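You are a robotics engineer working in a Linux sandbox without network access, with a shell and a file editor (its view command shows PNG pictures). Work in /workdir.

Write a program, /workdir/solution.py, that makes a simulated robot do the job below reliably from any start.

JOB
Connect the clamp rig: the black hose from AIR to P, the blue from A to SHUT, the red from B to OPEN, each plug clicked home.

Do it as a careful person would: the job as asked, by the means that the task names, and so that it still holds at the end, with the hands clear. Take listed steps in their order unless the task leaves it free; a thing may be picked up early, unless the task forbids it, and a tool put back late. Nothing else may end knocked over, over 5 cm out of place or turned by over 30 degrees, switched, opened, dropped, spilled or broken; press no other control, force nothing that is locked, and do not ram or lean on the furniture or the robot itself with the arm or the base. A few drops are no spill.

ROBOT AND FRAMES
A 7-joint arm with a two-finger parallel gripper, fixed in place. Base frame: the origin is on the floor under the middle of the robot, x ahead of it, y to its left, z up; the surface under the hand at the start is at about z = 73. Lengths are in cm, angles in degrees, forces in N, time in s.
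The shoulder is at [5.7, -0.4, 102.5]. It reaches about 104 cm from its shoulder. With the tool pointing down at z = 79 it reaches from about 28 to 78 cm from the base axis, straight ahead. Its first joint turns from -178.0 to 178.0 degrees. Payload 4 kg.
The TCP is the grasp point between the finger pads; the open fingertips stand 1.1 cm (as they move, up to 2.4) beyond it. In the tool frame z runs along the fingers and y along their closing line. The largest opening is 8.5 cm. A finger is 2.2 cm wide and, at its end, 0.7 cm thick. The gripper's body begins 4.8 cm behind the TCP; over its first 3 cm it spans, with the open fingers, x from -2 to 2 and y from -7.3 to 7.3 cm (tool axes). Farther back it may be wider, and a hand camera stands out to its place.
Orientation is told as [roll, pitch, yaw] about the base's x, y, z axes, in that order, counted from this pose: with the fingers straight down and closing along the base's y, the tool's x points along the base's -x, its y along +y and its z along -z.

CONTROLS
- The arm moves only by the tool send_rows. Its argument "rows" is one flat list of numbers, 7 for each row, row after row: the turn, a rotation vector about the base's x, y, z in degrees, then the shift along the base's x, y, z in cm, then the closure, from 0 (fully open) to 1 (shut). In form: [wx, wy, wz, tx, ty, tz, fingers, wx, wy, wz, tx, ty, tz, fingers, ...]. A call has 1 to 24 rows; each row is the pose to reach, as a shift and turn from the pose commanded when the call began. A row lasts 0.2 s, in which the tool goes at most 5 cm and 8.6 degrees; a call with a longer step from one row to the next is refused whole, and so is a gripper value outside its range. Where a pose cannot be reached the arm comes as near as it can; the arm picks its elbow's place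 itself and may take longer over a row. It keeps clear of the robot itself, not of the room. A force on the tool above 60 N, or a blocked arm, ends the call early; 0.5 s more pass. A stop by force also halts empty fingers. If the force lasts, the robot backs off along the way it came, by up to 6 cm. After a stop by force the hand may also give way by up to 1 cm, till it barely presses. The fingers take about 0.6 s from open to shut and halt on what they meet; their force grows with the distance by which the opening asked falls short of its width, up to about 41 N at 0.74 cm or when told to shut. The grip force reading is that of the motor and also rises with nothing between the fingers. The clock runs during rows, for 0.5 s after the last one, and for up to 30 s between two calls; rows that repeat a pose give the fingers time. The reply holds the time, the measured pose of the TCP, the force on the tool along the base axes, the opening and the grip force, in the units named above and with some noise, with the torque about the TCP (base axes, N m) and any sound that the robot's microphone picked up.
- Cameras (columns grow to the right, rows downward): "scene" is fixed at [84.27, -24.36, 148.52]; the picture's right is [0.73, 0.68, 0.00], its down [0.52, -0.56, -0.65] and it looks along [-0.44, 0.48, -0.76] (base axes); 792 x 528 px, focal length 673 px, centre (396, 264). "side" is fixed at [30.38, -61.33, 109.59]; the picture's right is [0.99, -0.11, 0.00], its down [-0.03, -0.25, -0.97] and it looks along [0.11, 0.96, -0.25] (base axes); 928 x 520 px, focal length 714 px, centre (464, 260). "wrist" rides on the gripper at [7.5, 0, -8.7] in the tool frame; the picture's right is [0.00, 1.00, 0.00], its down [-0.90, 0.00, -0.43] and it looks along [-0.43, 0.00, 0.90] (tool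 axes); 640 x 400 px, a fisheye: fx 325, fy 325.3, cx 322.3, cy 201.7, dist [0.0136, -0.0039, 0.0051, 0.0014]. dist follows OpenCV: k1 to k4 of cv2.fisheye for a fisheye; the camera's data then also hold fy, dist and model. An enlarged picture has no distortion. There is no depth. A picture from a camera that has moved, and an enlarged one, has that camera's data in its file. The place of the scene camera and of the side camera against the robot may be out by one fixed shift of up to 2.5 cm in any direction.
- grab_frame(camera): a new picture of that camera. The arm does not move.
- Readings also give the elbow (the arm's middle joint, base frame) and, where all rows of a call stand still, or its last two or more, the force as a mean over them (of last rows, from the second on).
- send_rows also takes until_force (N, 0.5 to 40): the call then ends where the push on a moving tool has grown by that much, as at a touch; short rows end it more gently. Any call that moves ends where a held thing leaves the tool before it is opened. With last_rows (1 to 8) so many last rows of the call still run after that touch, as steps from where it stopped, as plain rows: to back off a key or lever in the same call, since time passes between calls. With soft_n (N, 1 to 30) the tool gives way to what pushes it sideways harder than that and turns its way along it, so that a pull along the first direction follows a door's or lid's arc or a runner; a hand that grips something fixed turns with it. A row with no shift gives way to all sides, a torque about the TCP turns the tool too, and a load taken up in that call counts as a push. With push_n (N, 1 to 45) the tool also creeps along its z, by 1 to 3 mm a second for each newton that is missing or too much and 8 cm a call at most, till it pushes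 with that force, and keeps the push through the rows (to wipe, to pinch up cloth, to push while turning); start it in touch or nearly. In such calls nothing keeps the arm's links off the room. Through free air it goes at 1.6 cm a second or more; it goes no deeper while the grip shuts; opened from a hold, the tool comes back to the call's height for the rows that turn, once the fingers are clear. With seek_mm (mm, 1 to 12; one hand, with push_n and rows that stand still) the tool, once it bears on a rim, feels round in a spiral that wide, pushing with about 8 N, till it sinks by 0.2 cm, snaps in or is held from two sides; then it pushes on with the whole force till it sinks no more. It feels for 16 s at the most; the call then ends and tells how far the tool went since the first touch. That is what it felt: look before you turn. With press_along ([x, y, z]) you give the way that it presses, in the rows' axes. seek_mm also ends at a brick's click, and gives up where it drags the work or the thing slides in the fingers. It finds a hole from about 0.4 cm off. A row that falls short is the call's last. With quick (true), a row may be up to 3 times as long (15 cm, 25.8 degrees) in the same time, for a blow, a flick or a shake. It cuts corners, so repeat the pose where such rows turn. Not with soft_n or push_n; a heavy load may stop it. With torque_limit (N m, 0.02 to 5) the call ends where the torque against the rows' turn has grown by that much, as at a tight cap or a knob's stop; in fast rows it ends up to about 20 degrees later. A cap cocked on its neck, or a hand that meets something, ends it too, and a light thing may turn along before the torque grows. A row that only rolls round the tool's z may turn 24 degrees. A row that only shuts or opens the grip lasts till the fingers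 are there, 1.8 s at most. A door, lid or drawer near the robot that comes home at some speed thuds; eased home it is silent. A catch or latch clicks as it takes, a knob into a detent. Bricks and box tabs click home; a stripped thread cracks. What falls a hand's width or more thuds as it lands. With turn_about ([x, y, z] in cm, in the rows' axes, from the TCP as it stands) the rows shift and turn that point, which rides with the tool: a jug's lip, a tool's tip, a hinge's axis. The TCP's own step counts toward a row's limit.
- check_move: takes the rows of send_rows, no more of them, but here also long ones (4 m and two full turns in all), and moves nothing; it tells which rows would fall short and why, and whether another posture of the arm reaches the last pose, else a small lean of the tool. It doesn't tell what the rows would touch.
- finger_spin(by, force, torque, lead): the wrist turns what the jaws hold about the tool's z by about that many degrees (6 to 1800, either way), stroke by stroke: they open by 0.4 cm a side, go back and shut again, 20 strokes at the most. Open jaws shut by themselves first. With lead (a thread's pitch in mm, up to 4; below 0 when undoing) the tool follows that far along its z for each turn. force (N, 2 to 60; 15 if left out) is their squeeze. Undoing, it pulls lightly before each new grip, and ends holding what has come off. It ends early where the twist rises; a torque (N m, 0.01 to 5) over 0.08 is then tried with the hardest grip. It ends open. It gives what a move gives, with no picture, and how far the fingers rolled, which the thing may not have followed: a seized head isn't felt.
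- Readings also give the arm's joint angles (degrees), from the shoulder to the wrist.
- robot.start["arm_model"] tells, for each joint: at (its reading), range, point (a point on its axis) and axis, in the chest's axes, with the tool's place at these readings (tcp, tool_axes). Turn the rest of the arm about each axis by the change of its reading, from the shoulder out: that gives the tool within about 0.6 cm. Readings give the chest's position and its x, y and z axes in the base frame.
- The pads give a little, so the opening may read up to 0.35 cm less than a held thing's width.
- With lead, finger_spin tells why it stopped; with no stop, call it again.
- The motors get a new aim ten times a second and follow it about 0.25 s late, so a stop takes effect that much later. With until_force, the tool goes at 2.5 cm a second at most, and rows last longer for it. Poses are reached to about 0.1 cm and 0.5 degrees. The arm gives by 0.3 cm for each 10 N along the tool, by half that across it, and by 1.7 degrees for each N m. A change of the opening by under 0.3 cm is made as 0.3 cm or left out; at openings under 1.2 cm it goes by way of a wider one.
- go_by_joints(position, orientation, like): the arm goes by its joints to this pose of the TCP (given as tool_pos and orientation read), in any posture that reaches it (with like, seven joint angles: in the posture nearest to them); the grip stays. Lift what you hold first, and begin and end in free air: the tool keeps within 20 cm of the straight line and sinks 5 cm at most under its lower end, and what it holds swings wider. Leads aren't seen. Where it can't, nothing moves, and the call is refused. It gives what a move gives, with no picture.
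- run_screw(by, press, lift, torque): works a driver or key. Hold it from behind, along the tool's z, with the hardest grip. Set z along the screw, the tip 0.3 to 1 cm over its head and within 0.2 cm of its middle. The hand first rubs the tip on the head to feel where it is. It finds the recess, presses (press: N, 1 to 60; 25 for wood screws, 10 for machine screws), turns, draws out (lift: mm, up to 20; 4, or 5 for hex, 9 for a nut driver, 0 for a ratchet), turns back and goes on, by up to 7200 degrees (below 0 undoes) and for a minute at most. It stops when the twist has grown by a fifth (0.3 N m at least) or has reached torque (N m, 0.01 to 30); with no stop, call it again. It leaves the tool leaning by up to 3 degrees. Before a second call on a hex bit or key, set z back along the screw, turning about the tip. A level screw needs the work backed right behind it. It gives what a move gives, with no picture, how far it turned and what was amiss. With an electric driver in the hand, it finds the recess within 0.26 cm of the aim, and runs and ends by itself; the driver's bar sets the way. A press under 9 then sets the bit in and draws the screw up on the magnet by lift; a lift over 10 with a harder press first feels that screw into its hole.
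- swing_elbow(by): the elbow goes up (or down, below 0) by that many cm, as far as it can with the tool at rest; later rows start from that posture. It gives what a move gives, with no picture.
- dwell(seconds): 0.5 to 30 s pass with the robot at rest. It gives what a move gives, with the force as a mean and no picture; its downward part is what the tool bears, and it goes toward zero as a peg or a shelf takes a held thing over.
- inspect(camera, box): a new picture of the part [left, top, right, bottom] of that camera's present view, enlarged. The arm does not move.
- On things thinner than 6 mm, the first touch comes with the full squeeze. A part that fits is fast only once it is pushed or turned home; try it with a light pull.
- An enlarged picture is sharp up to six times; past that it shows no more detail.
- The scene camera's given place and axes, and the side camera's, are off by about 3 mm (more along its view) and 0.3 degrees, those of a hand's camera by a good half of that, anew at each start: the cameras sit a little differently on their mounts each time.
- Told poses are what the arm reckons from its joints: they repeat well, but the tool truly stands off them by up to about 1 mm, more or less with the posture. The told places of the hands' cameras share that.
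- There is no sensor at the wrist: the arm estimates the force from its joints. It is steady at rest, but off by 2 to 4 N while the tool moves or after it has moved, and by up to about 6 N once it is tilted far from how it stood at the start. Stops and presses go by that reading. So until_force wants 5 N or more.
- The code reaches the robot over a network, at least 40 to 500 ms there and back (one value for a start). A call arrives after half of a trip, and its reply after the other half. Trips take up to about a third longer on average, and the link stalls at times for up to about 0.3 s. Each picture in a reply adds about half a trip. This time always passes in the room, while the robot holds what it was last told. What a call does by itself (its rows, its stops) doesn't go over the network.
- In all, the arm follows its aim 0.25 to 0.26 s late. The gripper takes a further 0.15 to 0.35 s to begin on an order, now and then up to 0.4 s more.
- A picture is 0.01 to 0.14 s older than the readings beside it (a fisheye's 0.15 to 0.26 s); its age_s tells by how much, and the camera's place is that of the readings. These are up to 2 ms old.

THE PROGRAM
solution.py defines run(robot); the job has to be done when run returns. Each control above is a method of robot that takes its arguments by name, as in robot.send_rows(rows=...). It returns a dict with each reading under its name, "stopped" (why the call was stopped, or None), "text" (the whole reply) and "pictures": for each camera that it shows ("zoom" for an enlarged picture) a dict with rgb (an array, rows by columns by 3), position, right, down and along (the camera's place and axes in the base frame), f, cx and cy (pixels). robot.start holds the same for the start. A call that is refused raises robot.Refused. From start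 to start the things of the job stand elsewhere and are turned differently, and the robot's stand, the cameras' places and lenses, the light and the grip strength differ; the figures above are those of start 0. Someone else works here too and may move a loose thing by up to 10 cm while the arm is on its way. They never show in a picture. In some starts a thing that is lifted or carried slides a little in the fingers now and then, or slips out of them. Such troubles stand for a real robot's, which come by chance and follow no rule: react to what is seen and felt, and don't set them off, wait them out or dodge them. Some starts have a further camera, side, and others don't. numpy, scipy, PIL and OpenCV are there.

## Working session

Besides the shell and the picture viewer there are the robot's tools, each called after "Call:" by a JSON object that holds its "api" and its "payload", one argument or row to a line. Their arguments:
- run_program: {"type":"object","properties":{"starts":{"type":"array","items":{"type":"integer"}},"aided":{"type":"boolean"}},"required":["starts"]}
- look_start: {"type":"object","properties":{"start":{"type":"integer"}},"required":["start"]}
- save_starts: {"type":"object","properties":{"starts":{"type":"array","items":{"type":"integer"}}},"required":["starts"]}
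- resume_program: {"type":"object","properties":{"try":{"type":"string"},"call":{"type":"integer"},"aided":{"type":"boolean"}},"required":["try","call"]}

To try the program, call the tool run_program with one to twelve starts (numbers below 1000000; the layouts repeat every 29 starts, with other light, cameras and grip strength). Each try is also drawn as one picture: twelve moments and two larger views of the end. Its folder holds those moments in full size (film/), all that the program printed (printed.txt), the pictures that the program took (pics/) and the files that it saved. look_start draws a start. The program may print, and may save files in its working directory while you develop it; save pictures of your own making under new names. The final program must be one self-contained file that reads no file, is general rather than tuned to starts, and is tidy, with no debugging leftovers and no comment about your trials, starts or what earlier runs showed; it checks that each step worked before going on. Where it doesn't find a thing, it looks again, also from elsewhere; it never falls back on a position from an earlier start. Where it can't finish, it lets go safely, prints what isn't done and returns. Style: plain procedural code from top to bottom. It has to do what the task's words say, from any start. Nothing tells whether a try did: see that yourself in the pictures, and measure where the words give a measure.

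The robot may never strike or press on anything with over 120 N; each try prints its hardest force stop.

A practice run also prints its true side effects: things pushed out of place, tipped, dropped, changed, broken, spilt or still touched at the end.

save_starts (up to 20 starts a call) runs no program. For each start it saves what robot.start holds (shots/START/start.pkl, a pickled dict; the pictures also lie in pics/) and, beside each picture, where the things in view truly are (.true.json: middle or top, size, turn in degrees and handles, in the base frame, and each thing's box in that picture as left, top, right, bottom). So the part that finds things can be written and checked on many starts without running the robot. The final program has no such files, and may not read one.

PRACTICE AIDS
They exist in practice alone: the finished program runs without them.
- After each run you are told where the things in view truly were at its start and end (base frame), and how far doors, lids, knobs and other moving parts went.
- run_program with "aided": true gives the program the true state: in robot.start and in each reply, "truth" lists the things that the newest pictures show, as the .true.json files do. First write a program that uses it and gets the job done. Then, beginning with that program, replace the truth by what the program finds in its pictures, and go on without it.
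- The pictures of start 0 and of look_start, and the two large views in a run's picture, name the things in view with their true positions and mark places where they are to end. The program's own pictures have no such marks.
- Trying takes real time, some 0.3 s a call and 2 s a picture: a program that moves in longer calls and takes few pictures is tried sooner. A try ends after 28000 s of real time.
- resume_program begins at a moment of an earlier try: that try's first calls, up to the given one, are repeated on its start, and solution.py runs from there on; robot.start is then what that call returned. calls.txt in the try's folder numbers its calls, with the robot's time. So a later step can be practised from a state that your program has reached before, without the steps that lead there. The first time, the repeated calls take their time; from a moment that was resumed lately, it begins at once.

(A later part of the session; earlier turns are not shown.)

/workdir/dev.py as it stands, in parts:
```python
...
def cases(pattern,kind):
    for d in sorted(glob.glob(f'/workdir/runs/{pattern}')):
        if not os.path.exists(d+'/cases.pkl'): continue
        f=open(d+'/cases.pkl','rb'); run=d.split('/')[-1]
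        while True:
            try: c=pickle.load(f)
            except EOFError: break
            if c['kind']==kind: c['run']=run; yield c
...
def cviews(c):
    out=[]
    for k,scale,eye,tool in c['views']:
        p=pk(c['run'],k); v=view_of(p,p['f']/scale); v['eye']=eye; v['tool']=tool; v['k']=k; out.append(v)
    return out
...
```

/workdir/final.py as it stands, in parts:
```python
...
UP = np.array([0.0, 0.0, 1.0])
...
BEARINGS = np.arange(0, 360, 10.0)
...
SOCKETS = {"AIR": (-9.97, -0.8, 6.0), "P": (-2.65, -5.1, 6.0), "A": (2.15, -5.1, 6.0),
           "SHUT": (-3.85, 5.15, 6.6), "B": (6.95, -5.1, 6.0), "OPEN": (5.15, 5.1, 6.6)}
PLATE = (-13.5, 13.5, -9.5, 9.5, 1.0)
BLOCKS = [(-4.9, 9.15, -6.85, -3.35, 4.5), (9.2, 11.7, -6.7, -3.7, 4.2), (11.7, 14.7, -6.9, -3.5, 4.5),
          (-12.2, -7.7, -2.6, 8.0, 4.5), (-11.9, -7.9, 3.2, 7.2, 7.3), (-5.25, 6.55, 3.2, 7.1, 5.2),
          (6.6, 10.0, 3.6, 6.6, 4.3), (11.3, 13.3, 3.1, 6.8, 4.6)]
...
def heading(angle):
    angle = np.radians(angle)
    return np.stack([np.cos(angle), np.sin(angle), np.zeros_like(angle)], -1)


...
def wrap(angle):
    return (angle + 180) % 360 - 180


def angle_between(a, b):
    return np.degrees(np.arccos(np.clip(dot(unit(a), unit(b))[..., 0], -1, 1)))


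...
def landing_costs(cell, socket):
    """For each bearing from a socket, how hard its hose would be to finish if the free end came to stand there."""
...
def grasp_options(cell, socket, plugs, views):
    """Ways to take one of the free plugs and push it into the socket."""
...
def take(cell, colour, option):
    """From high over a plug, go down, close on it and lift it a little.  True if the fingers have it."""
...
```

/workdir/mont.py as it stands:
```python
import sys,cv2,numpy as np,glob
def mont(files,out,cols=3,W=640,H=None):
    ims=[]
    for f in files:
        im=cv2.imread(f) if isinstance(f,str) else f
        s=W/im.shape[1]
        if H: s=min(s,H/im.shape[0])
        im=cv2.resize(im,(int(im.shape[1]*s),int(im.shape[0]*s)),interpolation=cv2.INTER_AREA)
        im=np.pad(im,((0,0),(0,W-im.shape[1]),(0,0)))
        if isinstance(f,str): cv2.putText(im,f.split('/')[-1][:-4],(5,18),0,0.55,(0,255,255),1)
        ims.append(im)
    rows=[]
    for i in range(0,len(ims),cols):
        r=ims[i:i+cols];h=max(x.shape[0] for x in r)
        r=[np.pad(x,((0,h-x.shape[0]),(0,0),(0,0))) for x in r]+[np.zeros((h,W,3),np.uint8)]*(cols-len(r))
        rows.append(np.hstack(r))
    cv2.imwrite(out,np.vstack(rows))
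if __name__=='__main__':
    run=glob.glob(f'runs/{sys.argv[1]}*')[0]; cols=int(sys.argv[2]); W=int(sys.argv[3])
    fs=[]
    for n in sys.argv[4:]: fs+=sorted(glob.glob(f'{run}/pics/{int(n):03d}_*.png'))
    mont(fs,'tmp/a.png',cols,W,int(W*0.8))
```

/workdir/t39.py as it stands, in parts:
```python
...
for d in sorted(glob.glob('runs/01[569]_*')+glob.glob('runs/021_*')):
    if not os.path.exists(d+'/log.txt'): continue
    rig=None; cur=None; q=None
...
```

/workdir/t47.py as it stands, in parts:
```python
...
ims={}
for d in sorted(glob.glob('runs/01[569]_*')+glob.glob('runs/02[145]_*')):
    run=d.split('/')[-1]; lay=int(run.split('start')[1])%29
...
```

View /workdir/tmp/a.png

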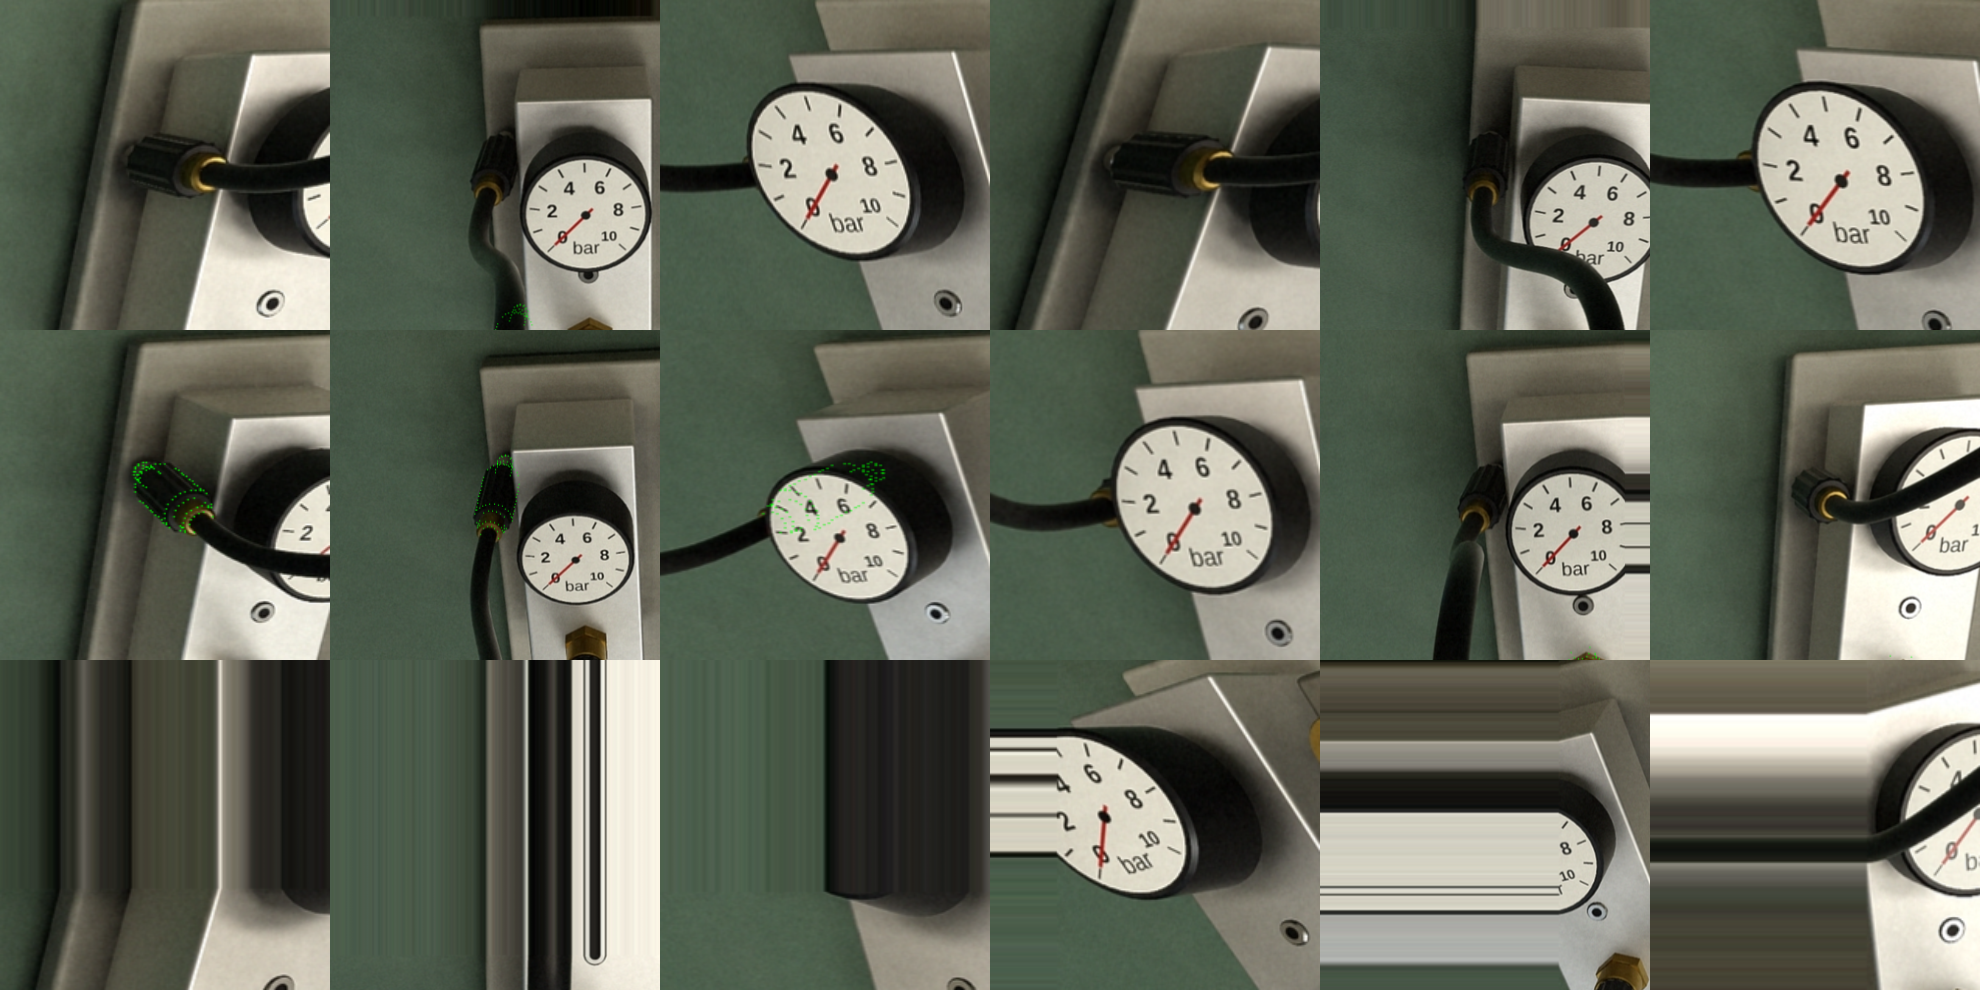

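```bash
cd /workdir; cat > t50.py <<'E'
from dev import *
import re
pts={s:[] for s in ('AIR','A','B')}
for d in sorted(glob.glob('runs/01[569]_*')+glob.glob('runs/02[01457]_*')):
    if not os.path.exists(d+'/log.txt'): continue
    last=None; L=open(d+'/log.txt').read().split('\n'); take=None
    for i,l in enumerate(L):
        m=re.search(r'take True cost (\S+) .* a(\S+) .*L(\S+) w',l)
        if m: take=m
        m=re.search(r'== connect (AIR|A|B) True',l)
        if m: last=m[1]
        m=re.search(r'find \w+ \[([^,]+)',l)
        if m and last:
            q=re.search(r't(\d+) loc\[(.*?)\]',L[i+1]) if i+1<len(L) and L[i+1].startswith('   ') else None
            pts[last].append((d[5:],float(m[1]),None if q is None else np.array(q[2].split(),float),take[3],take[2],q and q[1])); last=None
im=np.full((900,1200,3),255,np.uint8); P=lambda x,y:(int(650+30*x),int(400-30*y))
for x0,x1,y0,y1,t in [PLATE]+BLOCKS: cv2.rectangle(im,P(x0,y0),P(x1,y1),(0,0,0),1)
for s,(x,y,z) in SOCKETS.items(): cv2.circle(im,P(x,y),20,(0,160,200),1)
for s,col in (('AIR',(0,0,0)),('A',(255,0,0)),('B',(0,0,255))):
    for r,m,p,L,a,t in pts[s]:
        if p is None: print('none',s,r,m,L,a); continue
        cv2.circle(im,P(p[0],p[1]),4,col,-1); cv2.putText(im,f'{m:.1f}' if m<3.9 else '',P(p[0]+.2,p[1]),0,0.4,col,1)
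        if p[2]>4.5: cv2.circle(im,P(p[0],p[1]),9,(0,200,0),1)
cv2.imwrite('tmp/a.png',im); print({s:len(v) for s,v in pts.items()})
c=[c for c in cases('027_start212','find')][0]
cell={'rig':c['rig'],'seated':set(),'wall':(heading(np.array(92.)),51.9),'failed':[]}
lc=landing_costs(cell,'AIR'); b=wrap(BEARINGS-c['rig'][3]); o=np.argsort(b); print(np.c_[b[o],lc[o]].round(1).T)
os_=sorted(grasp_options(cell,'AIR',c['found'],cviews(c)),key=lambda o:o['cost']); seen=set()
for o in os_:
    k=(round(o['plug'][0][1]),round(wrap(o['lean']-c['rig'][3])/30))
    if k not in seen: seen.add(k); print(round(o['cost'],1),o['plug'][0].round(1),'L',round(wrap(o['lean']-c['rig'][3])),'pitch',round(angle_between(o['hold'][1],UP)),o['side'].round(1))
E
python3 t50.py
```

```text
none AIR 015_start17 2.09 -28 39.0
none AIR 015_start28 2.36 -40 57.0
none AIR 027_start212 2.37 2 63.0
none A 015_start1 2.77 -43 51.0
none A 019_start19 2.97 -39 45.0
none B 015_start22 2.32 -30 57.0
{'AIR': 70, 'A': 68, 'B': 67}
[[-178.4 -168.4 -158.4 -148.4 -138.4 -128.4 -118.4 -108.4  -98.4  -88.4  -78.4  -68.4  -58.4  -48.4  -38.4  -28.4  -18.4   -8.4    1.6   11.6   21.6   31.6
    41.6   51.6   61.6   71.6   81.6   91.6  101.6  111.6  121.6  131.6  141.6  151.6  161.6  171.6]
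 [   5.5    5.3    5.2    4.8    4.4    3.7    3.     2.5    2.1    2.6    3.1    4.1    5.     5.1    5.2    4.9    4.7    4.6    4.6    4.8    4.9    6.1
     7.3    8.     8.8    7.6    6.4    5.1    3.8    3.1    2.3    2.5    2.6    3.6    4.7    5.1]]
6.9 [44.8 13.9 73.7] L 2 pitch 63 [ 0. -0.  1.]
7.3 [44.8 13.9 73.7] L 172 pitch 57 [ 0. -0.  1.]
7.4 [44.8 13.9 73.7] L 162 pitch 57 [ 0. -0.  1.]
7.7 [45.3 18.2 73.8] L -168 pitch 63 [-0.1 -0.   1. ]
7.8 [45.3 18.2 73.8] L -38 pitch 63 [-0.1 -0.   1. ]
7.8 [45.3 18.2 73.8] L -158 pitch 63 [-0.1 -0.   1. ]
8.1 [44.8 13.9 73.7] L -178 pitch 57 [ 0. -0.  1.]
8.2 [45.3 18.2 73.8] L 2 pitch 63 [-0.1 -0.   1. ]
8.7 [45.3 18.2 73.8] L -48 pitch 63 [-0.1 -0.   1. ]
9.5 [44.8 13.9 73.7] L -158 pitch 57 [ 0. -0.  1.]
10.1 [45.3 18.2 73.8] L 172 pitch 63 [-0.1 -0.   1. ]
11.9 [44.8 13.9 73.7] L -38 pitch 57 [ 0. -0.  1.]
12.4 [45.3 18.2 73.8] L 162 pitch 63 [-0.1 -0.   1. ]
```

View /workdir/tmp/a.png

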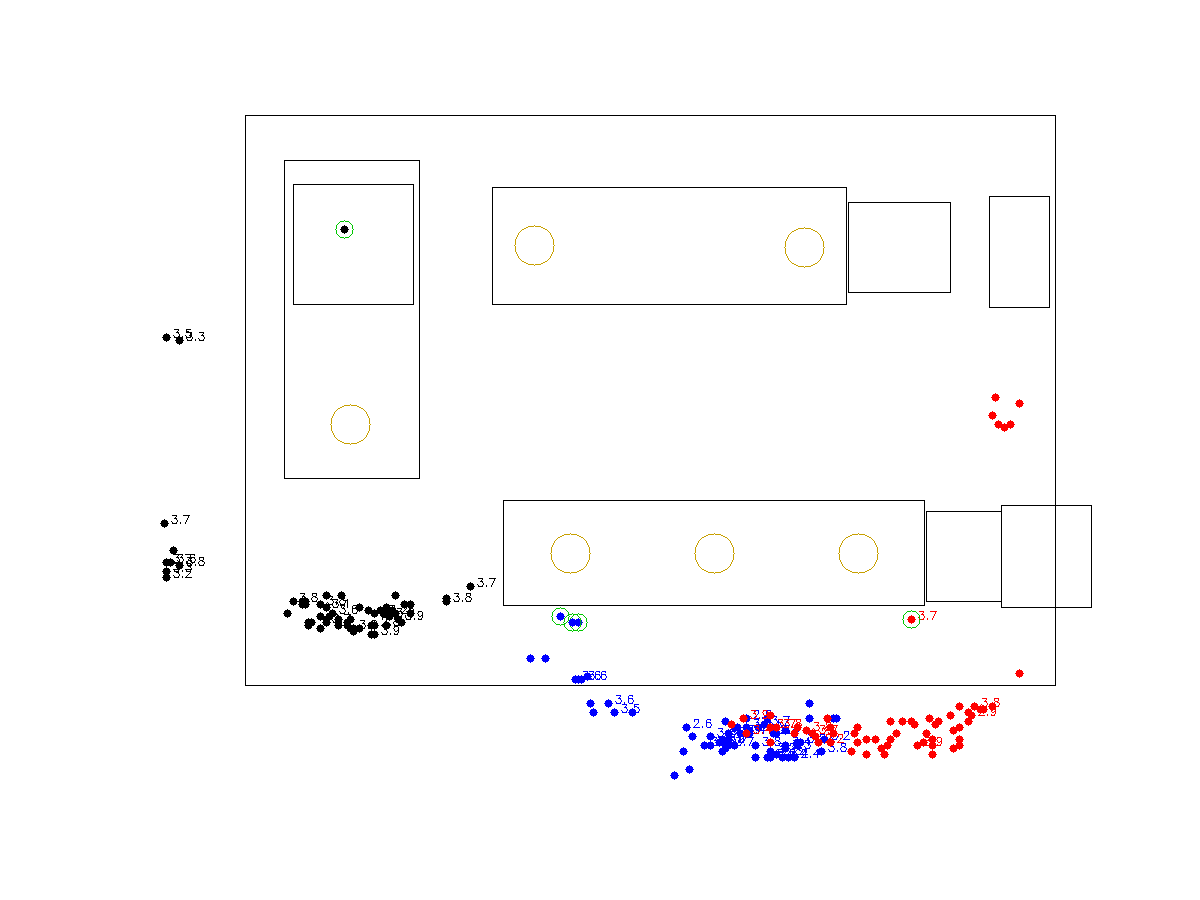

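```bash
cd /workdir; for d in runs/027_*; do echo $(basename $d) $(grep fit_rig $d/log.txt | head -4 | sed 's/.*fit_rig \[//;s/\].*//' | awk '{printf "%s ",$3}') $(grep measure $d/log.txt | head -1 | sed 's/.*\] \[/[/') "seatz" $(grep check_rig $d/log.txt | tail -1 | grep -o "z[-0-9.]*" | tr -d z | tr '\n' ' '); done; python3 - <<'E'
import re,glob,numpy as np
np.set_printoptions(suppress=True,precision=2)
for pat in ('021','027'):
    S=[];N=[];H=[];F=[]
    for f in glob.glob(f'/workdir/runs/{pat}_*/log.txt'):
        t=open(f).read()
        S+=[np.array(m.split(),float) for m in re.findall(r'socket \[.*?\] \[(.*?)\]',t)]
        N+=[float(m) for m in re.findall(r'near \[\(\S+, (\S+)\)',t)]
        H+=[np.array(a.split(),float)-np.array(b.split(','),float) for a,b in re.findall(r'held .* m\S+ \[(.*?)\] .*true \[(.*?)\]',t)]
        F+=[np.array(a.split(),float)-np.array(b.split(','),float) for a,b in re.findall(r'\n      \[(.*?)\] .*true \[(.*?)\]',t)]
    S=np.array(S);H=np.array(H);F=np.array(F); H=H[np.abs(H).max(1)<1]; F=F[np.abs(F).max(1)<1]
    print(pat,'socket',S.mean(0),S.std(0),np.abs(S).max(0),'near',np.mean(N).round(2),max(N),'\n  held',H.mean(0),H.std(0),'find',F.mean(0),F.std(0),np.abs(F).max(0))
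E
```

```text
027_start212 72.91 72.91 72.85 72.88 [-0.1 -0.17 -0.12] seatz 0.01
027_start213 73.1 73.08 73. 73.02 [0.11 0.06 0.03] seatz 0.09 0.26 0.06 0.11 0.07 0.08
027_start214 73.2 73.16 73.15 73.18 [-0.26 -0.06 0.16] seatz -0.01 0.16 0.08 0.10 0.03 0.10
027_start215 73.34 73.3 73.26 73.31 [ 0.07 -0.11 0.29] seatz 0.08 0.10 0.07 0.10 0.26 0.13
027_start216 72.81 72.76 72.72 72.77 [ 0.2 -0.13 -0.25] seatz 0.12 0.08 0.12 0.09 0.12 0.13
027_start217 73.17 73.18 73.11 73.13 [-0.12 -0.1 0.14] seatz 0.10 0.03 0.19 0.02 0.13 0.05
027_start218 73.17 73.03 73.06 73.05 [-0.08 0.1 0.05] seatz 0.13 0.16 0.09 0.13 0.16 0.21
027_start219 72.89 72.84 72.86 72.84 [-0. 0.03 -0.15] seatz 0.09 0.07 0.04 0.08 0.14 0.14
027_start220 72.93 72.88 72.79 72.85 [ 0.03 -0.17 -0.16] seatz 0.13 0.21 0.14 0.30 0.16 0.10
027_start221 72.97 72.95 72.88 72.92 [-0.21 -0.08 -0.08] seatz 0.08 0.25 0.10 0.11 0.15 0.08
027_start222 72.89 72.84 72.74 72.8 [ 0.19 0.02 -0.21] seatz 0.14 0.40 0.32 0.39 0.12 0.09
027_start223 72.75 72.75 72.71 72.74 [-0.03 -0.07 -0.26] seatz 0.07 0.07 0.06 0.09 0.04 0.11
021 socket [ 0.06 -0.01  0.04] [0.18 0.2  0.09] [0.58 0.66 0.31] near 0.19 0.65 
  held [0.05 0.02 0.03] [0.12 0.11 0.07] find [-0.01  0.04 -0.  ] [0.14 0.13 0.07] [0.34 0.33 0.26]
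027 socket [ 0.02 -0.01  0.06] [0.04 0.05 0.04] [0.11 0.14 0.14] near 0.07 0.19 
  held [0.   0.   0.04] [0.05 0.07 0.05] find [0.02 0.01 0.06] [0.05 0.07 0.07] [0.16 0.18 0.23]
```

```bash
cd /workdir; ls; wc -l src/*; cat build.sh; cat src/a_head.py
```

```text
body.py
build.sh
chk.py
dev.py
final.py
fk.py
geo.py
lg.sh
lib0.py
lib1.py
m.py
mont.py
par.sh
pics
runs
shots
solution.py
src
src_013
src_019
src_021
src_025
start0
summary.txt
t1.py
t10.py
t11.py
t12.py
t13.py
t14.py
t15.py
t16.py
t17.py
t18.py
t19.py
t2.py
t20.py
t21.py
t22.py
t23.py
t24.py
t25.py
t26.py
t27.py
t28.py
t29.py
t3.py
t30.py
t31.py
t32.py
t33.py
t34.py
t35.py
t36.py
t37.py
t38.py
t39.py
t4.py
t40.py
t41.py
t42.py
t43.py
t44.py
t45.py
t46.py
t47.py
t48.py
t49.py
t5.py
t50.py
t6.py
t7.py
t8.py
t9.py
tmp
  138 src/a_head.py
  358 src/b_vision.py
  347 src/c_plan.py
  145 src/d_motion.py
  295 src/e_job.py
  103 src/z_dev.py
 1386 total
#!/bin/bash
cd /workdir
python3 - "$1" <<'P'
import glob,sys,ast
s='\n\n\n'.join(open(f).read().strip('\n') for f in sorted(glob.glob('src/[a-y]_*.py')))+'\n'
open('final.py','w').write(s)
if sys.argv[1]!='final': s+=open('src/z_dev.py').read()
ast.parse(s); open('solution.py','w').write(s); print(len(s.splitlines()),'lines')
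P
"""Connect the clamp rig: black hose AIR-P, blue hose A-SHUT, red hose B-OPEN.

For each of the six plugs in turn the robot finds the rig and the plug with its hand camera,
picks a grasp that also suits the push, looks at how the plug sits in the fingers and where the
socket is, and pushes until it clicks.  It then looks whether all plugs so far are still home.

Lengths are in cm, angles in degrees.  A pose is (position, 3x3 axes).  A plug is
(centre of its body, unit axis towards its tip).
"""
import cv2
import numpy as np
from scipy import ndimage
from scipy.spatial.transform import Rotation

HOSES = [("black", "AIR", "P"), ("blue", "A", "SHUT"), ("red", "B", "OPEN")]
COLOURS = {socket: colour for colour, *ends in HOSES for socket in ends}
PARTNERS = {socket: other for _, *ends in HOSES for socket, other in zip(ends, ends[::-1])}
TABLE_Z = 73.0
UP = np.array([0.0, 0.0, 1.0])
TOOL_DOWN = np.diag([-1.0, 1.0, -1.0])
BEARINGS = np.arange(0, 360, 10.0)

# The rig in its own frame, whose origin lies on the table under the middle of the plate.
SOCKETS = {"AIR": (-9.97, -0.8, 6.0), "P": (-2.65, -5.1, 6.0), "A": (2.15, -5.1, 6.0),
           "SHUT": (-3.85, 5.15, 6.6), "B": (6.95, -5.1, 6.0), "OPEN": (5.15, 5.1, 6.6)}
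PLATE = (-13.5, 13.5, -9.5, 9.5, 1.0)
BLOCKS = [(-4.9, 9.15, -6.85, -3.35, 4.5), (9.2, 11.7, -6.7, -3.7, 4.2), (11.7, 14.7, -6.9, -3.5, 4.5),
          (-12.2, -7.7, -2.6, 8.0, 4.5), (-11.9, -7.9, 3.2, 7.2, 7.3), (-5.25, 6.55, 3.2, 7.1, 5.2),
          (6.6, 10.0, 3.6, 6.6, 4.3), (11.3, 13.3, 3.1, 6.8, 4.6)]

# Turned parts, along their axes.  Faces: (place, radius, radius of what stands out of it, way it faces).
# Rings: (place, radius).  Sides: (from, to, radius).
PLUG_FACES = [(2.5, 0.17, 0.0, 1), (1.3, 0.62, 0.29, 1), (-1.3, 0.59, 0.45, -1), (-2.0, 0.35, 0.3, -1)]
PLUG_RINGS = [(2.36, 0.29), (1.99, 0.29), (1.76, 0.29), (-1.2, 0.68), (-1.91, 0.45)]
PLUG_SIDES = [(2.0, 2.36, 0.29), (1.4, 1.76, 0.29), (-1.91, -1.3, 0.45)]
BODY_SIDE = (-1.2, 1.24, 0.68)
SOCKET_FACES = [(0.0, 0.36, 0.0, 1), (0.0, 0.425, 0.0, 1), (-0.04, 0.73, 0.0, 1)]
SOCKET_RINGS = [(0.0, 0.36), (0.0, 0.425), (-0.04, 0.73)]
SOCKET_SIDES = [(-0.8, -0.07, 0.75)]
PLUG_TIP, PLUG_FRONT, PLUG_FERRULE, PLUG_REAR = 2.5, 1.3, -1.7, -2.0
HOSE_LENGTH, LOOP_WIDTH, LOOP_CURL = 32.0, 6.6, 18.0

# The scores above which the pictures are taken to show a thing.
PLUG_MARK, NEAR_MARK, SEATED_MARK, HELD_MARK = 3.15, 2.6, 1.5, 4.5
RIG_MARK, SOCKET_MARK, WALL_MARK = 0.45, 0.25, 0.12

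# The arm, and the hand as boxes (x, |y|, z ranges in the tool's frame); the fingers' y counts from their pads.
SHOULDER = np.array([6.0, 0.0, 102.5])
UPPER_ARM, FOREARM, WRIST_TO_TCP = 42.07, 31.4, 30.95
FINGER_BOXES = [(-1.1, 1.1, 0, 0.8, 1.5, 2.43), (-1.1, 1.1, 0, 1.3, -1.4, 1.5),
                (-1.4, 1.4, 0, 3.0, -3.4, -1.4), (-2.0, 2.0, 0, 4.2, -5.0, -3.4)]
BODY_BOXES = [(-2.0, 2.0, 0, 6.6, -10.4, -5.0), (-3.75, 3.75, 0, 3.75, -31.0, -10.4),
              (-5.4, -3.1, 0, 1.7, -12.3, -8.3), (3.75, 9.8, 0, 2.2, -12.4, -8.5),
              (3.3, 7.7, 0, 4.3, -16.5, -14.2)]
PAD_CORNER = np.array([-1.1, 0.0, 2.43])
FULL_OPENING, GAP = 8.5, 2.7
TETHER_Z, HIGH_Z, CARRY_Z = TABLE_Z + 17, TABLE_Z + 28, TABLE_Z + 38
HOVER = 5.5
TOO_COSTLY = 13.0
MOST_TRIES = 8


# ---------------------------------------------------------------- geometry

def unit(v):
    return v / (np.linalg.norm(v, axis=-1, keepdims=True) + 1e-12)


def dot(a, b):
    return np.sum(a * b, axis=-1, keepdims=True)


def turn(vector):
    return Rotation.from_rotvec(vector, degrees=True).as_matrix()


def turn_between(axes, other):
    return Rotation.from_matrix(other @ np.swapaxes(axes, -1, -2)).as_rotvec(degrees=True)


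def heading(angle):
    angle = np.radians(angle)
    return np.stack([np.cos(angle), np.sin(angle), np.zeros_like(angle)], -1)


def bearing(v):
    return np.degrees(np.arctan2(v[..., 1], v[..., 0]))


def wrap(angle):
    return (angle + 180) % 360 - 180


def angle_between(a, b):
    return np.degrees(np.arccos(np.clip(dot(unit(a), unit(b))[..., 0], -1, 1)))


def span(a, b):
    """The level distance between two places."""
    return np.linalg.norm(a[..., :2] - b[..., :2], axis=-1)


def at_height(position, z):
    return position * [1, 1, 0] + z * UP


def across(axis):
    """Two unit vectors at right angles to the axis and to each other."""
    first = unit(np.cross(axis, UP if abs(axis[2]) < 0.8 else [1.0, 0, 0]))
    return first, np.cross(axis, first)


def ramp(x, low, high):
    return np.clip((x - low) / (high - low), 0, 1)


def lattice(*steps):
    return np.stack(np.meshgrid(*steps, indexing="ij"), -1)


def on_rig(rig, points):
    """Points of the rig's frame in the base frame; rig is (x, y, z, yaw)."""
    return rig[:3] + np.asarray(points, float) @ turn(rig[3] * UP).T


def maximise(score, spread, rounds=10, count=200):
    """Cross-entropy search round zero.  score rates rows of parameters."""
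    rng = np.random.default_rng(0)
    best, mean, shape = np.zeros(len(spread)), np.zeros(len(spread)), np.diag(np.square(spread))
    for _ in range(rounds):
        tries = np.vstack([best, mean, rng.multivariate_normal(mean, shape, count)])
        marks = score(tries)
        elite = tries[np.argsort(-marks)[:count // 8]]
        best, steps = elite[0], elite - mean
        mean, shape = elite.mean(0), 0.2 * shape + 0.8 * steps.T @ steps / len(elite)
    return best, marks.max()
```

```bash
cd /workdir; cat src/b_vision.py
```

```text
# ---------------------------------------------------------------- pictures

def view_of(picture, distance):
    """A picture with its camera and its colour maps, for things at about this distance."""
    u, _, vt = np.linalg.svd(np.array([picture[k] for k in ("right", "down", "along")], float))
    scale = picture["f"] / distance
    view = {"eye": np.array(picture["position"], float), "axes": u @ vt, "scale": scale,
            "focal": np.array([picture["f"], picture.get("fy", picture["f"])]),
            "centre": np.array([picture["cx"], picture["cy"]]),
            "dist": picture["dist"] if picture.get("model") == "fisheye" else None}
    rgb = picture["rgb"].astype(np.float32)
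    log = np.log(blur(rgb, 0.7) + 8)
    r, g, b = cv2.split(log)
    red = ramp(r - g, 0.45, 0.8) * ramp(g - b, 0.75, 0.5)
    blue = ramp(b - r, 0.3, 0.7) * ramp(b - g, 0.0, 0.12)
    brass = ramp(g - b, 0.22, 0.5) * ramp(r - g, -0.05, 0.08) * (1 - red)
    light = log.max(2)
    green = ramp(g - (r + b) / 2, 0.04, 0.14)
    black = ramp(np.float32(np.percentile(light[::4, ::4], 65)) - light, 0.1, 1.2) ** 0.8
    black *= (1 - 0.8 * green) * (1 - red) * (1 - blue) * (1 - brass)
    view.update(red=red, blue=blue, black=black, brass=brass, rgb=rgb)
    return view


def blur(image, sigma):
    return cv2.GaussianBlur(image, (0, 0), max(sigma, 0.3))


def project(view, points):
    q = (points - view["eye"]) @ view["axes"].T
    if view["dist"] is None:
        gain = 1 / np.maximum(q[..., 2], 1e-3)
    else:
        radius = np.hypot(q[..., 0], q[..., 1]) + 1e-9
        theta = np.arctan2(radius, q[..., 2])
        gain = theta * np.polyval([*view["dist"][::-1], 1], theta ** 2) / radius
    return view["centre"] + view["focal"] * q[..., :2] * gain[..., None]


def sample(view, image, points, outside=0.0):
    """The image's values where the points show."""
    pixels = project(view, points).astype(np.float32).reshape(-1, 2)
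    count = len(pixels)
    pixels = np.vstack([pixels, np.zeros((-count % 1024, 2), np.float32)]).reshape(-1, 1024, 2)
    values = cv2.remap(image, pixels.clip(-9, 9999), None, cv2.INTER_LINEAR, borderValue=(outside,) * 3)
    return values.reshape(-1, *image.shape[2:])[:count].reshape(*points.shape[:-1], *image.shape[2:])


def facing(view, centres, axes):
    """For turned parts: their frames, as rows (axis, towards the camera, sideways)."""
    sight = view["eye"] - centres
    near = unit(sight - dot(sight, axes) * axes)
    return np.stack([axes, near, np.cross(axes, near)], -2)


def edge_model(faces, rings, sides, spacing):
    """The edges of a turned part as rows of (place, near, near if seen from beyond, side, on a circle)."""
    rows = []
    for place, radius, inner, way in faces + [(*ring, ring[1], 1) for ring in rings]:
        count = int(3 * radius / spacing) + 2
        for side in radius * np.sin(np.radians(np.linspace(-68, 68, count))):
            rim = np.sqrt(radius ** 2 - side ** 2)
            in_sight = np.sqrt(inner ** 2 - side ** 2) if abs(side) < inner else -rim
            rows.append((place, *(rim, in_sight)[::way], side, 1))
    for start, end, radius in sides:
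        for place in np.arange(start + spacing / 2, end, spacing):
            rows += [(place, 0, 0, radius, 0), (place, 0, 0, -radius, 0)]
    return np.array(rows, float)


PLUG_EDGES = edge_model(PLUG_FACES, PLUG_RINGS, PLUG_SIDES + [BODY_SIDE], 0.2)
HELD_EDGES = edge_model(PLUG_FACES, PLUG_RINGS, PLUG_SIDES, 0.1) * [1.005, 1.005, 1.005, 1.005, 1]
SEATED_EDGES = edge_model(PLUG_FACES[1:], PLUG_RINGS[3:], PLUG_SIDES[2:] + [BODY_SIDE], 0.15)
SOCKET_EDGES = edge_model(SOCKET_FACES, SOCKET_RINGS, SOCKET_SIDES, 0.2)


def edge_points(view, model, centres, axes):
    """The points and tangents of a turned part's edges, for each of its poses."""
    place, near, near_beyond, side, circle = model.T
    near = np.where(dot(view["eye"] - centres, axes) > place, near_beyond, near)
    frames = facing(view, centres, axes)
    points = np.stack(np.broadcast_arrays(place, near, side), -1) @ frames
    tangents = np.stack(np.broadcast_arrays(1 - circle, -side * circle, near * circle), -1) @ frames
    return centres[..., None, :] + points, tangents


def edge_score(view, model, centres, axes, gap):
    """Mean contrast across the edges of a turned part, for each of its poses."""
    if gap not in view:
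        view[gap] = blur(view["rgb"], 0.7 * gap * view["scale"])
    points, tangents = edge_points(view, model, centres, axes)
    normals = gap * unit(np.cross(tangents, points - view["eye"]))
    step = sample(view, view[gap], points + normals, np.nan) - sample(view, view[gap], points - normals, np.nan)
    contrast = np.nan_to_num(np.linalg.norm(step, axis=-1))
    return 0.4 * np.log1p(contrast / 20).mean(-1)


def plug_template():
    """Rows of (along, near, side, weight of the hose's colour, weight of brass)."""
    patches = [((-1.1, -0.4, 0.4, 1.1), (-0.45, 0, 0.45), 0.7, 1.0, 0.0),
               ((-1.0, 0.0, 1.0), (-1.0, 1.0), 0.0, -0.7, 0.0),
               ((-1.55, -1.8), (-0.25, 0, 0.25), 0.45, -0.3, 0.7),
               ((-1.75,), (-0.85, 0.85), 0.0, -0.2, -0.3),
               ((-2.4, -3.0), (0,), 0.3, 0.3, -0.2),
               ((-2.7,), (-0.75, 0.75), 0.0, -0.2, 0.0),
               ((1.9, 2.3), (0,), 0.3, -0.3, 0.0)]
    return np.array([(place, np.sqrt(max(radius ** 2 - side ** 2, 0)), side,
                      colour / len(places) / len(sides), brass / len(places) / len(sides))
                     for places, sides, radius, colour, brass in patches
                     for place in places for side in sides])


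PLUG_TEMPLATE = plug_template()


def colour_score(views, colour, centres, axes):
    """How much the colours look like a plug (0 to 2), for each pose."""
    total = 0
    for view in views:
        if (colour, "pair") not in view:
            view[colour, "pair"] = blur(np.dstack([view[colour], view["brass"]]), 0.08 * view["scale"])
        spots = centres[..., None, :] + PLUG_TEMPLATE[:, :3] @ facing(view, centres, axes)
        total = total + np.sum(sample(view, view[colour, "pair"], spots) * PLUG_TEMPLATE[:, 3:], (-1, -2))
    return total / len(views)


def plug_score(views, colour, centres, axes, model=PLUG_EDGES):
    """How much colours and edges together look like a plug, for each pose."""
    edges = np.mean([edge_score(view, model, centres, axes, 0.05) for view in views], 0)
    return colour_score(views, colour, centres, axes) + 6 * edges


def right_colour(views, colour, plug):
    """1 where the plug's body has this colour, down to 0 where it has not."""
    spots = np.array([(place, np.sqrt(BODY_SIDE[2] ** 2 - side ** 2), side)
                      for place in np.linspace(-1.1, 1.1, 5) for side in np.linspace(-0.5, 0.5, 11)])
    seen = [sample(view, view[colour], plug[0] + spots @ facing(view, *plug)) for view in views]
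    return ramp(np.mean(seen), 0.2, 0.42)


def fit_plug(views, colour, plug):
    """The pose near this one that fits best, first by colours and then by edges too, and its score."""
    for score, shift, tilt in ((colour_score, 0.25, 0.12), (plug_score, 0.1, 0.05)):
        first, second = across(plug[1])

        def poses(x):
            return plug[0] + x[..., :3], unit(plug[1] + x[..., 3:4] * first + x[..., 4:5] * second)

        best, mark = maximise(lambda x: score(views, colour, *poses(x)), [shift] * 3 + [tilt] * 2, 9, 160)
        plug = poses(best)
    return plug, mark * right_colour(views, colour, plug)


def refit_plug(view, colour, plug):
    """The plug moved and turned, across the line of sight only, to where a near view shows it, and its score."""
    sight = unit(plug[0] - view["eye"])
    sideways = unit(np.cross(sight, plug[1]))

    def poses(x):
        return (plug[0] + x[..., :1] * sideways + x[..., 1:2] * np.cross(sight, sideways),
                unit(plug[1] + x[..., 2:] * sideways))

    steps = np.arange(-1.0, 1.01, 0.08)
    tries = lattice(steps, steps, np.arange(-0.24, 0.25, 0.08)).reshape(-1, 3)
    start = tries[plug_score([view], colour, *poses(tries)).argmax()]
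    shift, mark = maximise(lambda x: plug_score([view], colour, *poses(start + x)), [0.05] * 3, 5, 80)
    return poses(start + shift), mark * right_colour([view], colour, poses(start + shift))


def fit_seated(views, colour, plug):
    """How far from this place the views show a plug that stands in a socket, and its score."""
    def score(shifts):
        return plug_score(views, colour, plug[0] + shifts, plug[1] + 0 * shifts, SEATED_EDGES)

    steps = np.arange(-0.5, 0.51, 0.1)
    shifts = lattice(steps, steps, np.arange(-0.5, 1.3, 0.1)).reshape(-1, 3)
    start = shifts[score(shifts).argmax()]
    shift, mark = maximise(lambda x: score(start + x), [0.05, 0.05, 0.08], 6, 100)
    return start + shift, mark * right_colour(views, colour, (plug[0] + start + shift, plug[1]))


def part_votes(views, colour, points):
    """How well the views agree that a plug's body, and that a brass ferrule, is at each of the points."""
    votes = 0
    for view in views:
        if (colour, "parts") not in view:
            scale = view["scale"]
            body = blur(view[colour], 0.3 * scale) - 0.7 * blur(view[colour], 1.6 * scale)
            ferrule = blur(view["brass"], 0.25 * scale) - 0.8 * blur(view["brass"], 0.8 * scale)
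            view[colour, "parts"] = np.dstack([ramp(body, 0.25, 0.55), np.sqrt(ramp(ferrule, 0, 0.2))])
        votes = votes + sample(view, view[colour, "parts"], points)
    return np.moveaxis(votes, -1, 0)


def keep_to_table(view, colour, rig):
    """Clear the view's map of this colour wherever nothing near looks like the table round the rig."""
    table = np.nanmedian(sample(view, view["rgb"], rig[:3] + 19 * heading(BEARINGS), np.nan), 0)
    rgb = blur(view["rgb"], 1.5)
    alike = (angle_between(rgb, table) < 4.5) & (rgb.sum(-1) > 0.5 * table.sum())
    view[colour] *= ramp(blur(alike.astype(np.float32), 2 * view["scale"]), 0.1, 0.3)


def guess_plugs(views, colour, middle, reach, height):
    """Rough plugs within reach of middle and up to this height over the table, the likeliest first."""
    steps = np.arange(-reach, reach + 0.1, 0.4)
    grid = lattice(middle[0] + steps, middle[1] + steps, TABLE_Z + np.arange(0.6, height, 0.4))
    bodies, ferrules = part_votes(views, colour, grid)
    votes = bodies * ndimage.maximum_filter(ferrules, 11)
    peaks = votes > 0.7 * ndimage.maximum_filter(votes, 5)
    centres, order = grid[peaks][np.argsort(-votes[peaks])[:3000]], np.arange(200)
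    slope = 0.45 - 1.45 * (order + 0.5) / len(order)
    axes = heading(137.5 * order) * np.sqrt(1 - slope ** 2)[:, None] + slope[:, None] * UP
    if not len(centres):
        return []
    votes = (part_votes(views, colour, centres[:, None] + PLUG_FERRULE * axes)[1]
             + part_votes(views, colour, centres[:, None] + 0.7 * axes)[0])
    centres, axes, guesses = centres.repeat(10, 0), axes[np.argsort(-votes)[:, :10].ravel()], []
    marks = colour_score(views, colour, centres, axes)
    for _ in range(40):
        centre, axis = centres[marks.argmax()], axes[marks.argmax()]
        guesses.append((centre, axis))
        unlike = np.linalg.norm(centres - centre, axis=1) + 1.3 * np.linalg.norm(axes - axis, axis=1)
        marks[unlike < 1 + reach / 20] = -np.inf
    return guesses


def find_plugs(views, colour, middle, reach, known):
    """The plugs of this colour, other than the known ones, that the views agree on within reach of middle."""
    guesses = [plug for plug in guess_plugs(views, colour, middle, reach, 13) if is_apart(plug, known)]
    plugs = []
    for plug, mark in sorted((fit_plug(views, colour, plug) for plug in guesses[:12]), key=lambda fit: -fit[1]):
        if mark > PLUG_MARK and is_apart(plug, known + plugs):
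            plugs.append(plug)
    return plugs[:2 - len(known)]


def is_apart(plug, others):
    """Whether the plug overlaps none of the others."""
    places = np.linspace(PLUG_REAR, PLUG_FRONT, 9)[:, None]
    points = (plug[0] + places * plug[1])[:, None]
    return all(np.linalg.norm(points - (centre + places * axis), axis=-1).min() > 1.0 for centre, axis in others)


def socket_spots(view):
    """A map that is high on brass patches of a socket's size."""
    if "spots" not in view:
        view["spots"] = blur(view["brass"], 0.5 * view["scale"]) - blur(view["brass"], 1.6 * view["scale"])
    return view["spots"]


def rig_score(views, rigs):
    """How well all six sockets fall on brass, for each row of rig poses."""
    tops = rig_sockets(rigs) - 1.5 * UP
    found = np.mean([sample(view, socket_spots(view), tops) for view in views], 0)
    return np.sqrt(found.clip(0, 1)).mean(-1)


def rig_sockets(rigs):
    axes = Rotation.from_euler("z", rigs[:, 3:], degrees=True).as_matrix()
    return rigs[:, None, :3] + np.array(list(SOCKETS.values())) @ axes.transpose(0, 2, 1)


def search_rig(views, middle, reach):
    """The rig's rough pose within reach of middle, from the pattern of its sockets, and its score."""
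    steps = np.arange(-reach - 12, reach + 12, 0.4)
    grid = lattice(middle[0] + steps, middle[1] + steps, [TABLE_Z + 5.0])[:, :, 0]
    found = np.mean([sample(view, socket_spots(view), grid) for view in views], 0)
    found = np.sqrt(blur(found, 1.0).clip(0, 0.3))
    guesses = []
    for yaw in range(0, 360, 3):
        cells = np.rint(on_rig(np.array([0, 0, 0, yaw]), list(SOCKETS.values()))[:, :2] / 0.4).astype(int)
        total = sum(np.roll(found, -cell, (0, 1)) for cell in cells)
        place = grid.reshape(-1, 3)[total.argmax()]
        guesses.append((total.max(), np.array([place[0], place[1], TABLE_Z, yaw])))
    rig = max(guesses, key=lambda guess: guess[0])[1]
    shift, mark = maximise(lambda x: rig_score(views, rig + x), [0.3, 0.3, 0.3, 2.0])
    return rig + shift, mark


def fit_rig(views, rig):
    """The rig's pose near this one that fits the edges of its sockets best."""
    for gap, spread in ((0.12, 0.2), (0.04, 0.05)):
        def score(x):
            tops = rig_sockets(rig + x)
            return sum(edge_score(view, SOCKET_EDGES, tops, UP + 0 * tops, gap).mean(-1) for view in views)

        rig = rig + maximise(score, [spread, spread, spread, 5 * spread], 7, 120)[0]
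    return rig


def fit_socket(views, expected):
    """The top of the socket that the views show near the expected place, and its score."""
    def doubt(tops):
        return (tops - expected) ** 2 @ [0.4, 0.4, 0.9]

    def score(tops, gap):
        return np.mean([edge_score(view, SOCKET_EDGES, tops, UP + 0 * tops, gap) for view in views], 0) - doubt(tops)

    steps = np.arange(-0.6, 0.61, 0.08)
    tops = expected + lattice(steps, steps, steps[2:-2]).reshape(-1, 3)
    top = tops[score(tops, 0.06).argmax()]
    for gap in (0.04, 0.02):
        shift, mark = maximise(lambda x: score(top + x, gap), [2 * gap] * 3, 7, 120)
        top = top + shift
    return top, mark + doubt(top)


def fit_held(view, colour, expected):
    """The plug between the pads and its score; expected and the answer are in the tool's frame."""
    position, axes = view["tool"]
    rear = expected[0] - PLUG_FRONT * expected[1]
    sight = unit(rear - (view["eye"] - position) @ axes)
    shifts = np.array([np.cross([0, 1.0, 0], sight), sight, [0, 1.0, 0]])
    pitch = np.arctan2(expected[1][0], expected[1][2])

    def poses(x):
        """Rows of (across the view, along the view, sideways, pitch, swing) about the body's rear face."""
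        angles = pitch + np.radians(x[..., 3])
        axis = unit(np.stack([np.sin(angles), np.radians(x[..., 4]), np.cos(angles)], -1))
        return rear * [1, 0, 1] + x[..., :3] @ shifts + PLUG_FRONT * axis, axis

    def score(x, gap):
        centre, axis = poses(x)
        plug = position + centre @ axes.T, axis @ axes.T
        return colour_score([view], colour, *plug) + 12 * edge_score(view, HELD_EDGES, *plug, gap)

    fits = []
    for tilt in (0, -10, 10, -22, 22, -38, 38):
        tries = lattice(np.arange(-2, 2, 0.06), np.arange(-1.6, 1.7, 0.4), [-0.12, 0, 0.12], [tilt], [0]).reshape(-1, 5)
        start = tries[np.argmax(score(tries, 0.06) - 0.2 * np.linalg.norm(tries[:, :2], axis=1))]
        shift, mark = maximise(lambda x: score(start + x, 0.04), [0.04, 0.2, 0.06, 4, 1.5], 7, 120)
        fits.append((mark, start + shift))
    start = max(fits, key=lambda fit: fit[0])[1]
    shift, mark = maximise(lambda x: score(start + x, 0.022), [0.02, 0.08, 0.02, 3, 0.6], 14, 200)
    centre, axis = poses(start + shift)
    return (centre, axis), mark * right_colour([view], colour, (position + axes @ centre, axes @ axis))


def find_wall(views, place, away):
    """The straight edge beyond this place, roughly towards away, where the table meets something darker.

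    It is given as (outward normal, distance along it), or None where there is no such edge.
    """
    normals = heading(away + np.arange(-70, 71, 2.0))
    outs, alongs = np.arange(3, 60, 1.0), np.arange(-45, 46, 1.5)
    points = at_height(place, TABLE_Z) + (outs[:, None, None, None] * normals[:, None]
                                          + alongs[:, None] * np.cross(UP, normals)[:, None])
    marks = 0
    for view in views:
        light = sample(view, np.log(blur(view["rgb"][..., 1], 2.0) + 8), points, np.nan)
        drops = np.minimum(light[:-6] - light[4:-2], light[2:-4] - light[6:])
        marks = marks + np.nan_to_num(drops).clip(-0.3, 0.3).mean(-1)
    distances = normals @ place + outs[3:-3, None]
    marks[distances < normals @ SHOULDER + 27] = 0
    out, direction = np.unravel_index(marks.argmax(), marks.shape)
    return (normals[direction], distances[out, direction]) if marks.max() > WALL_MARK else None
```

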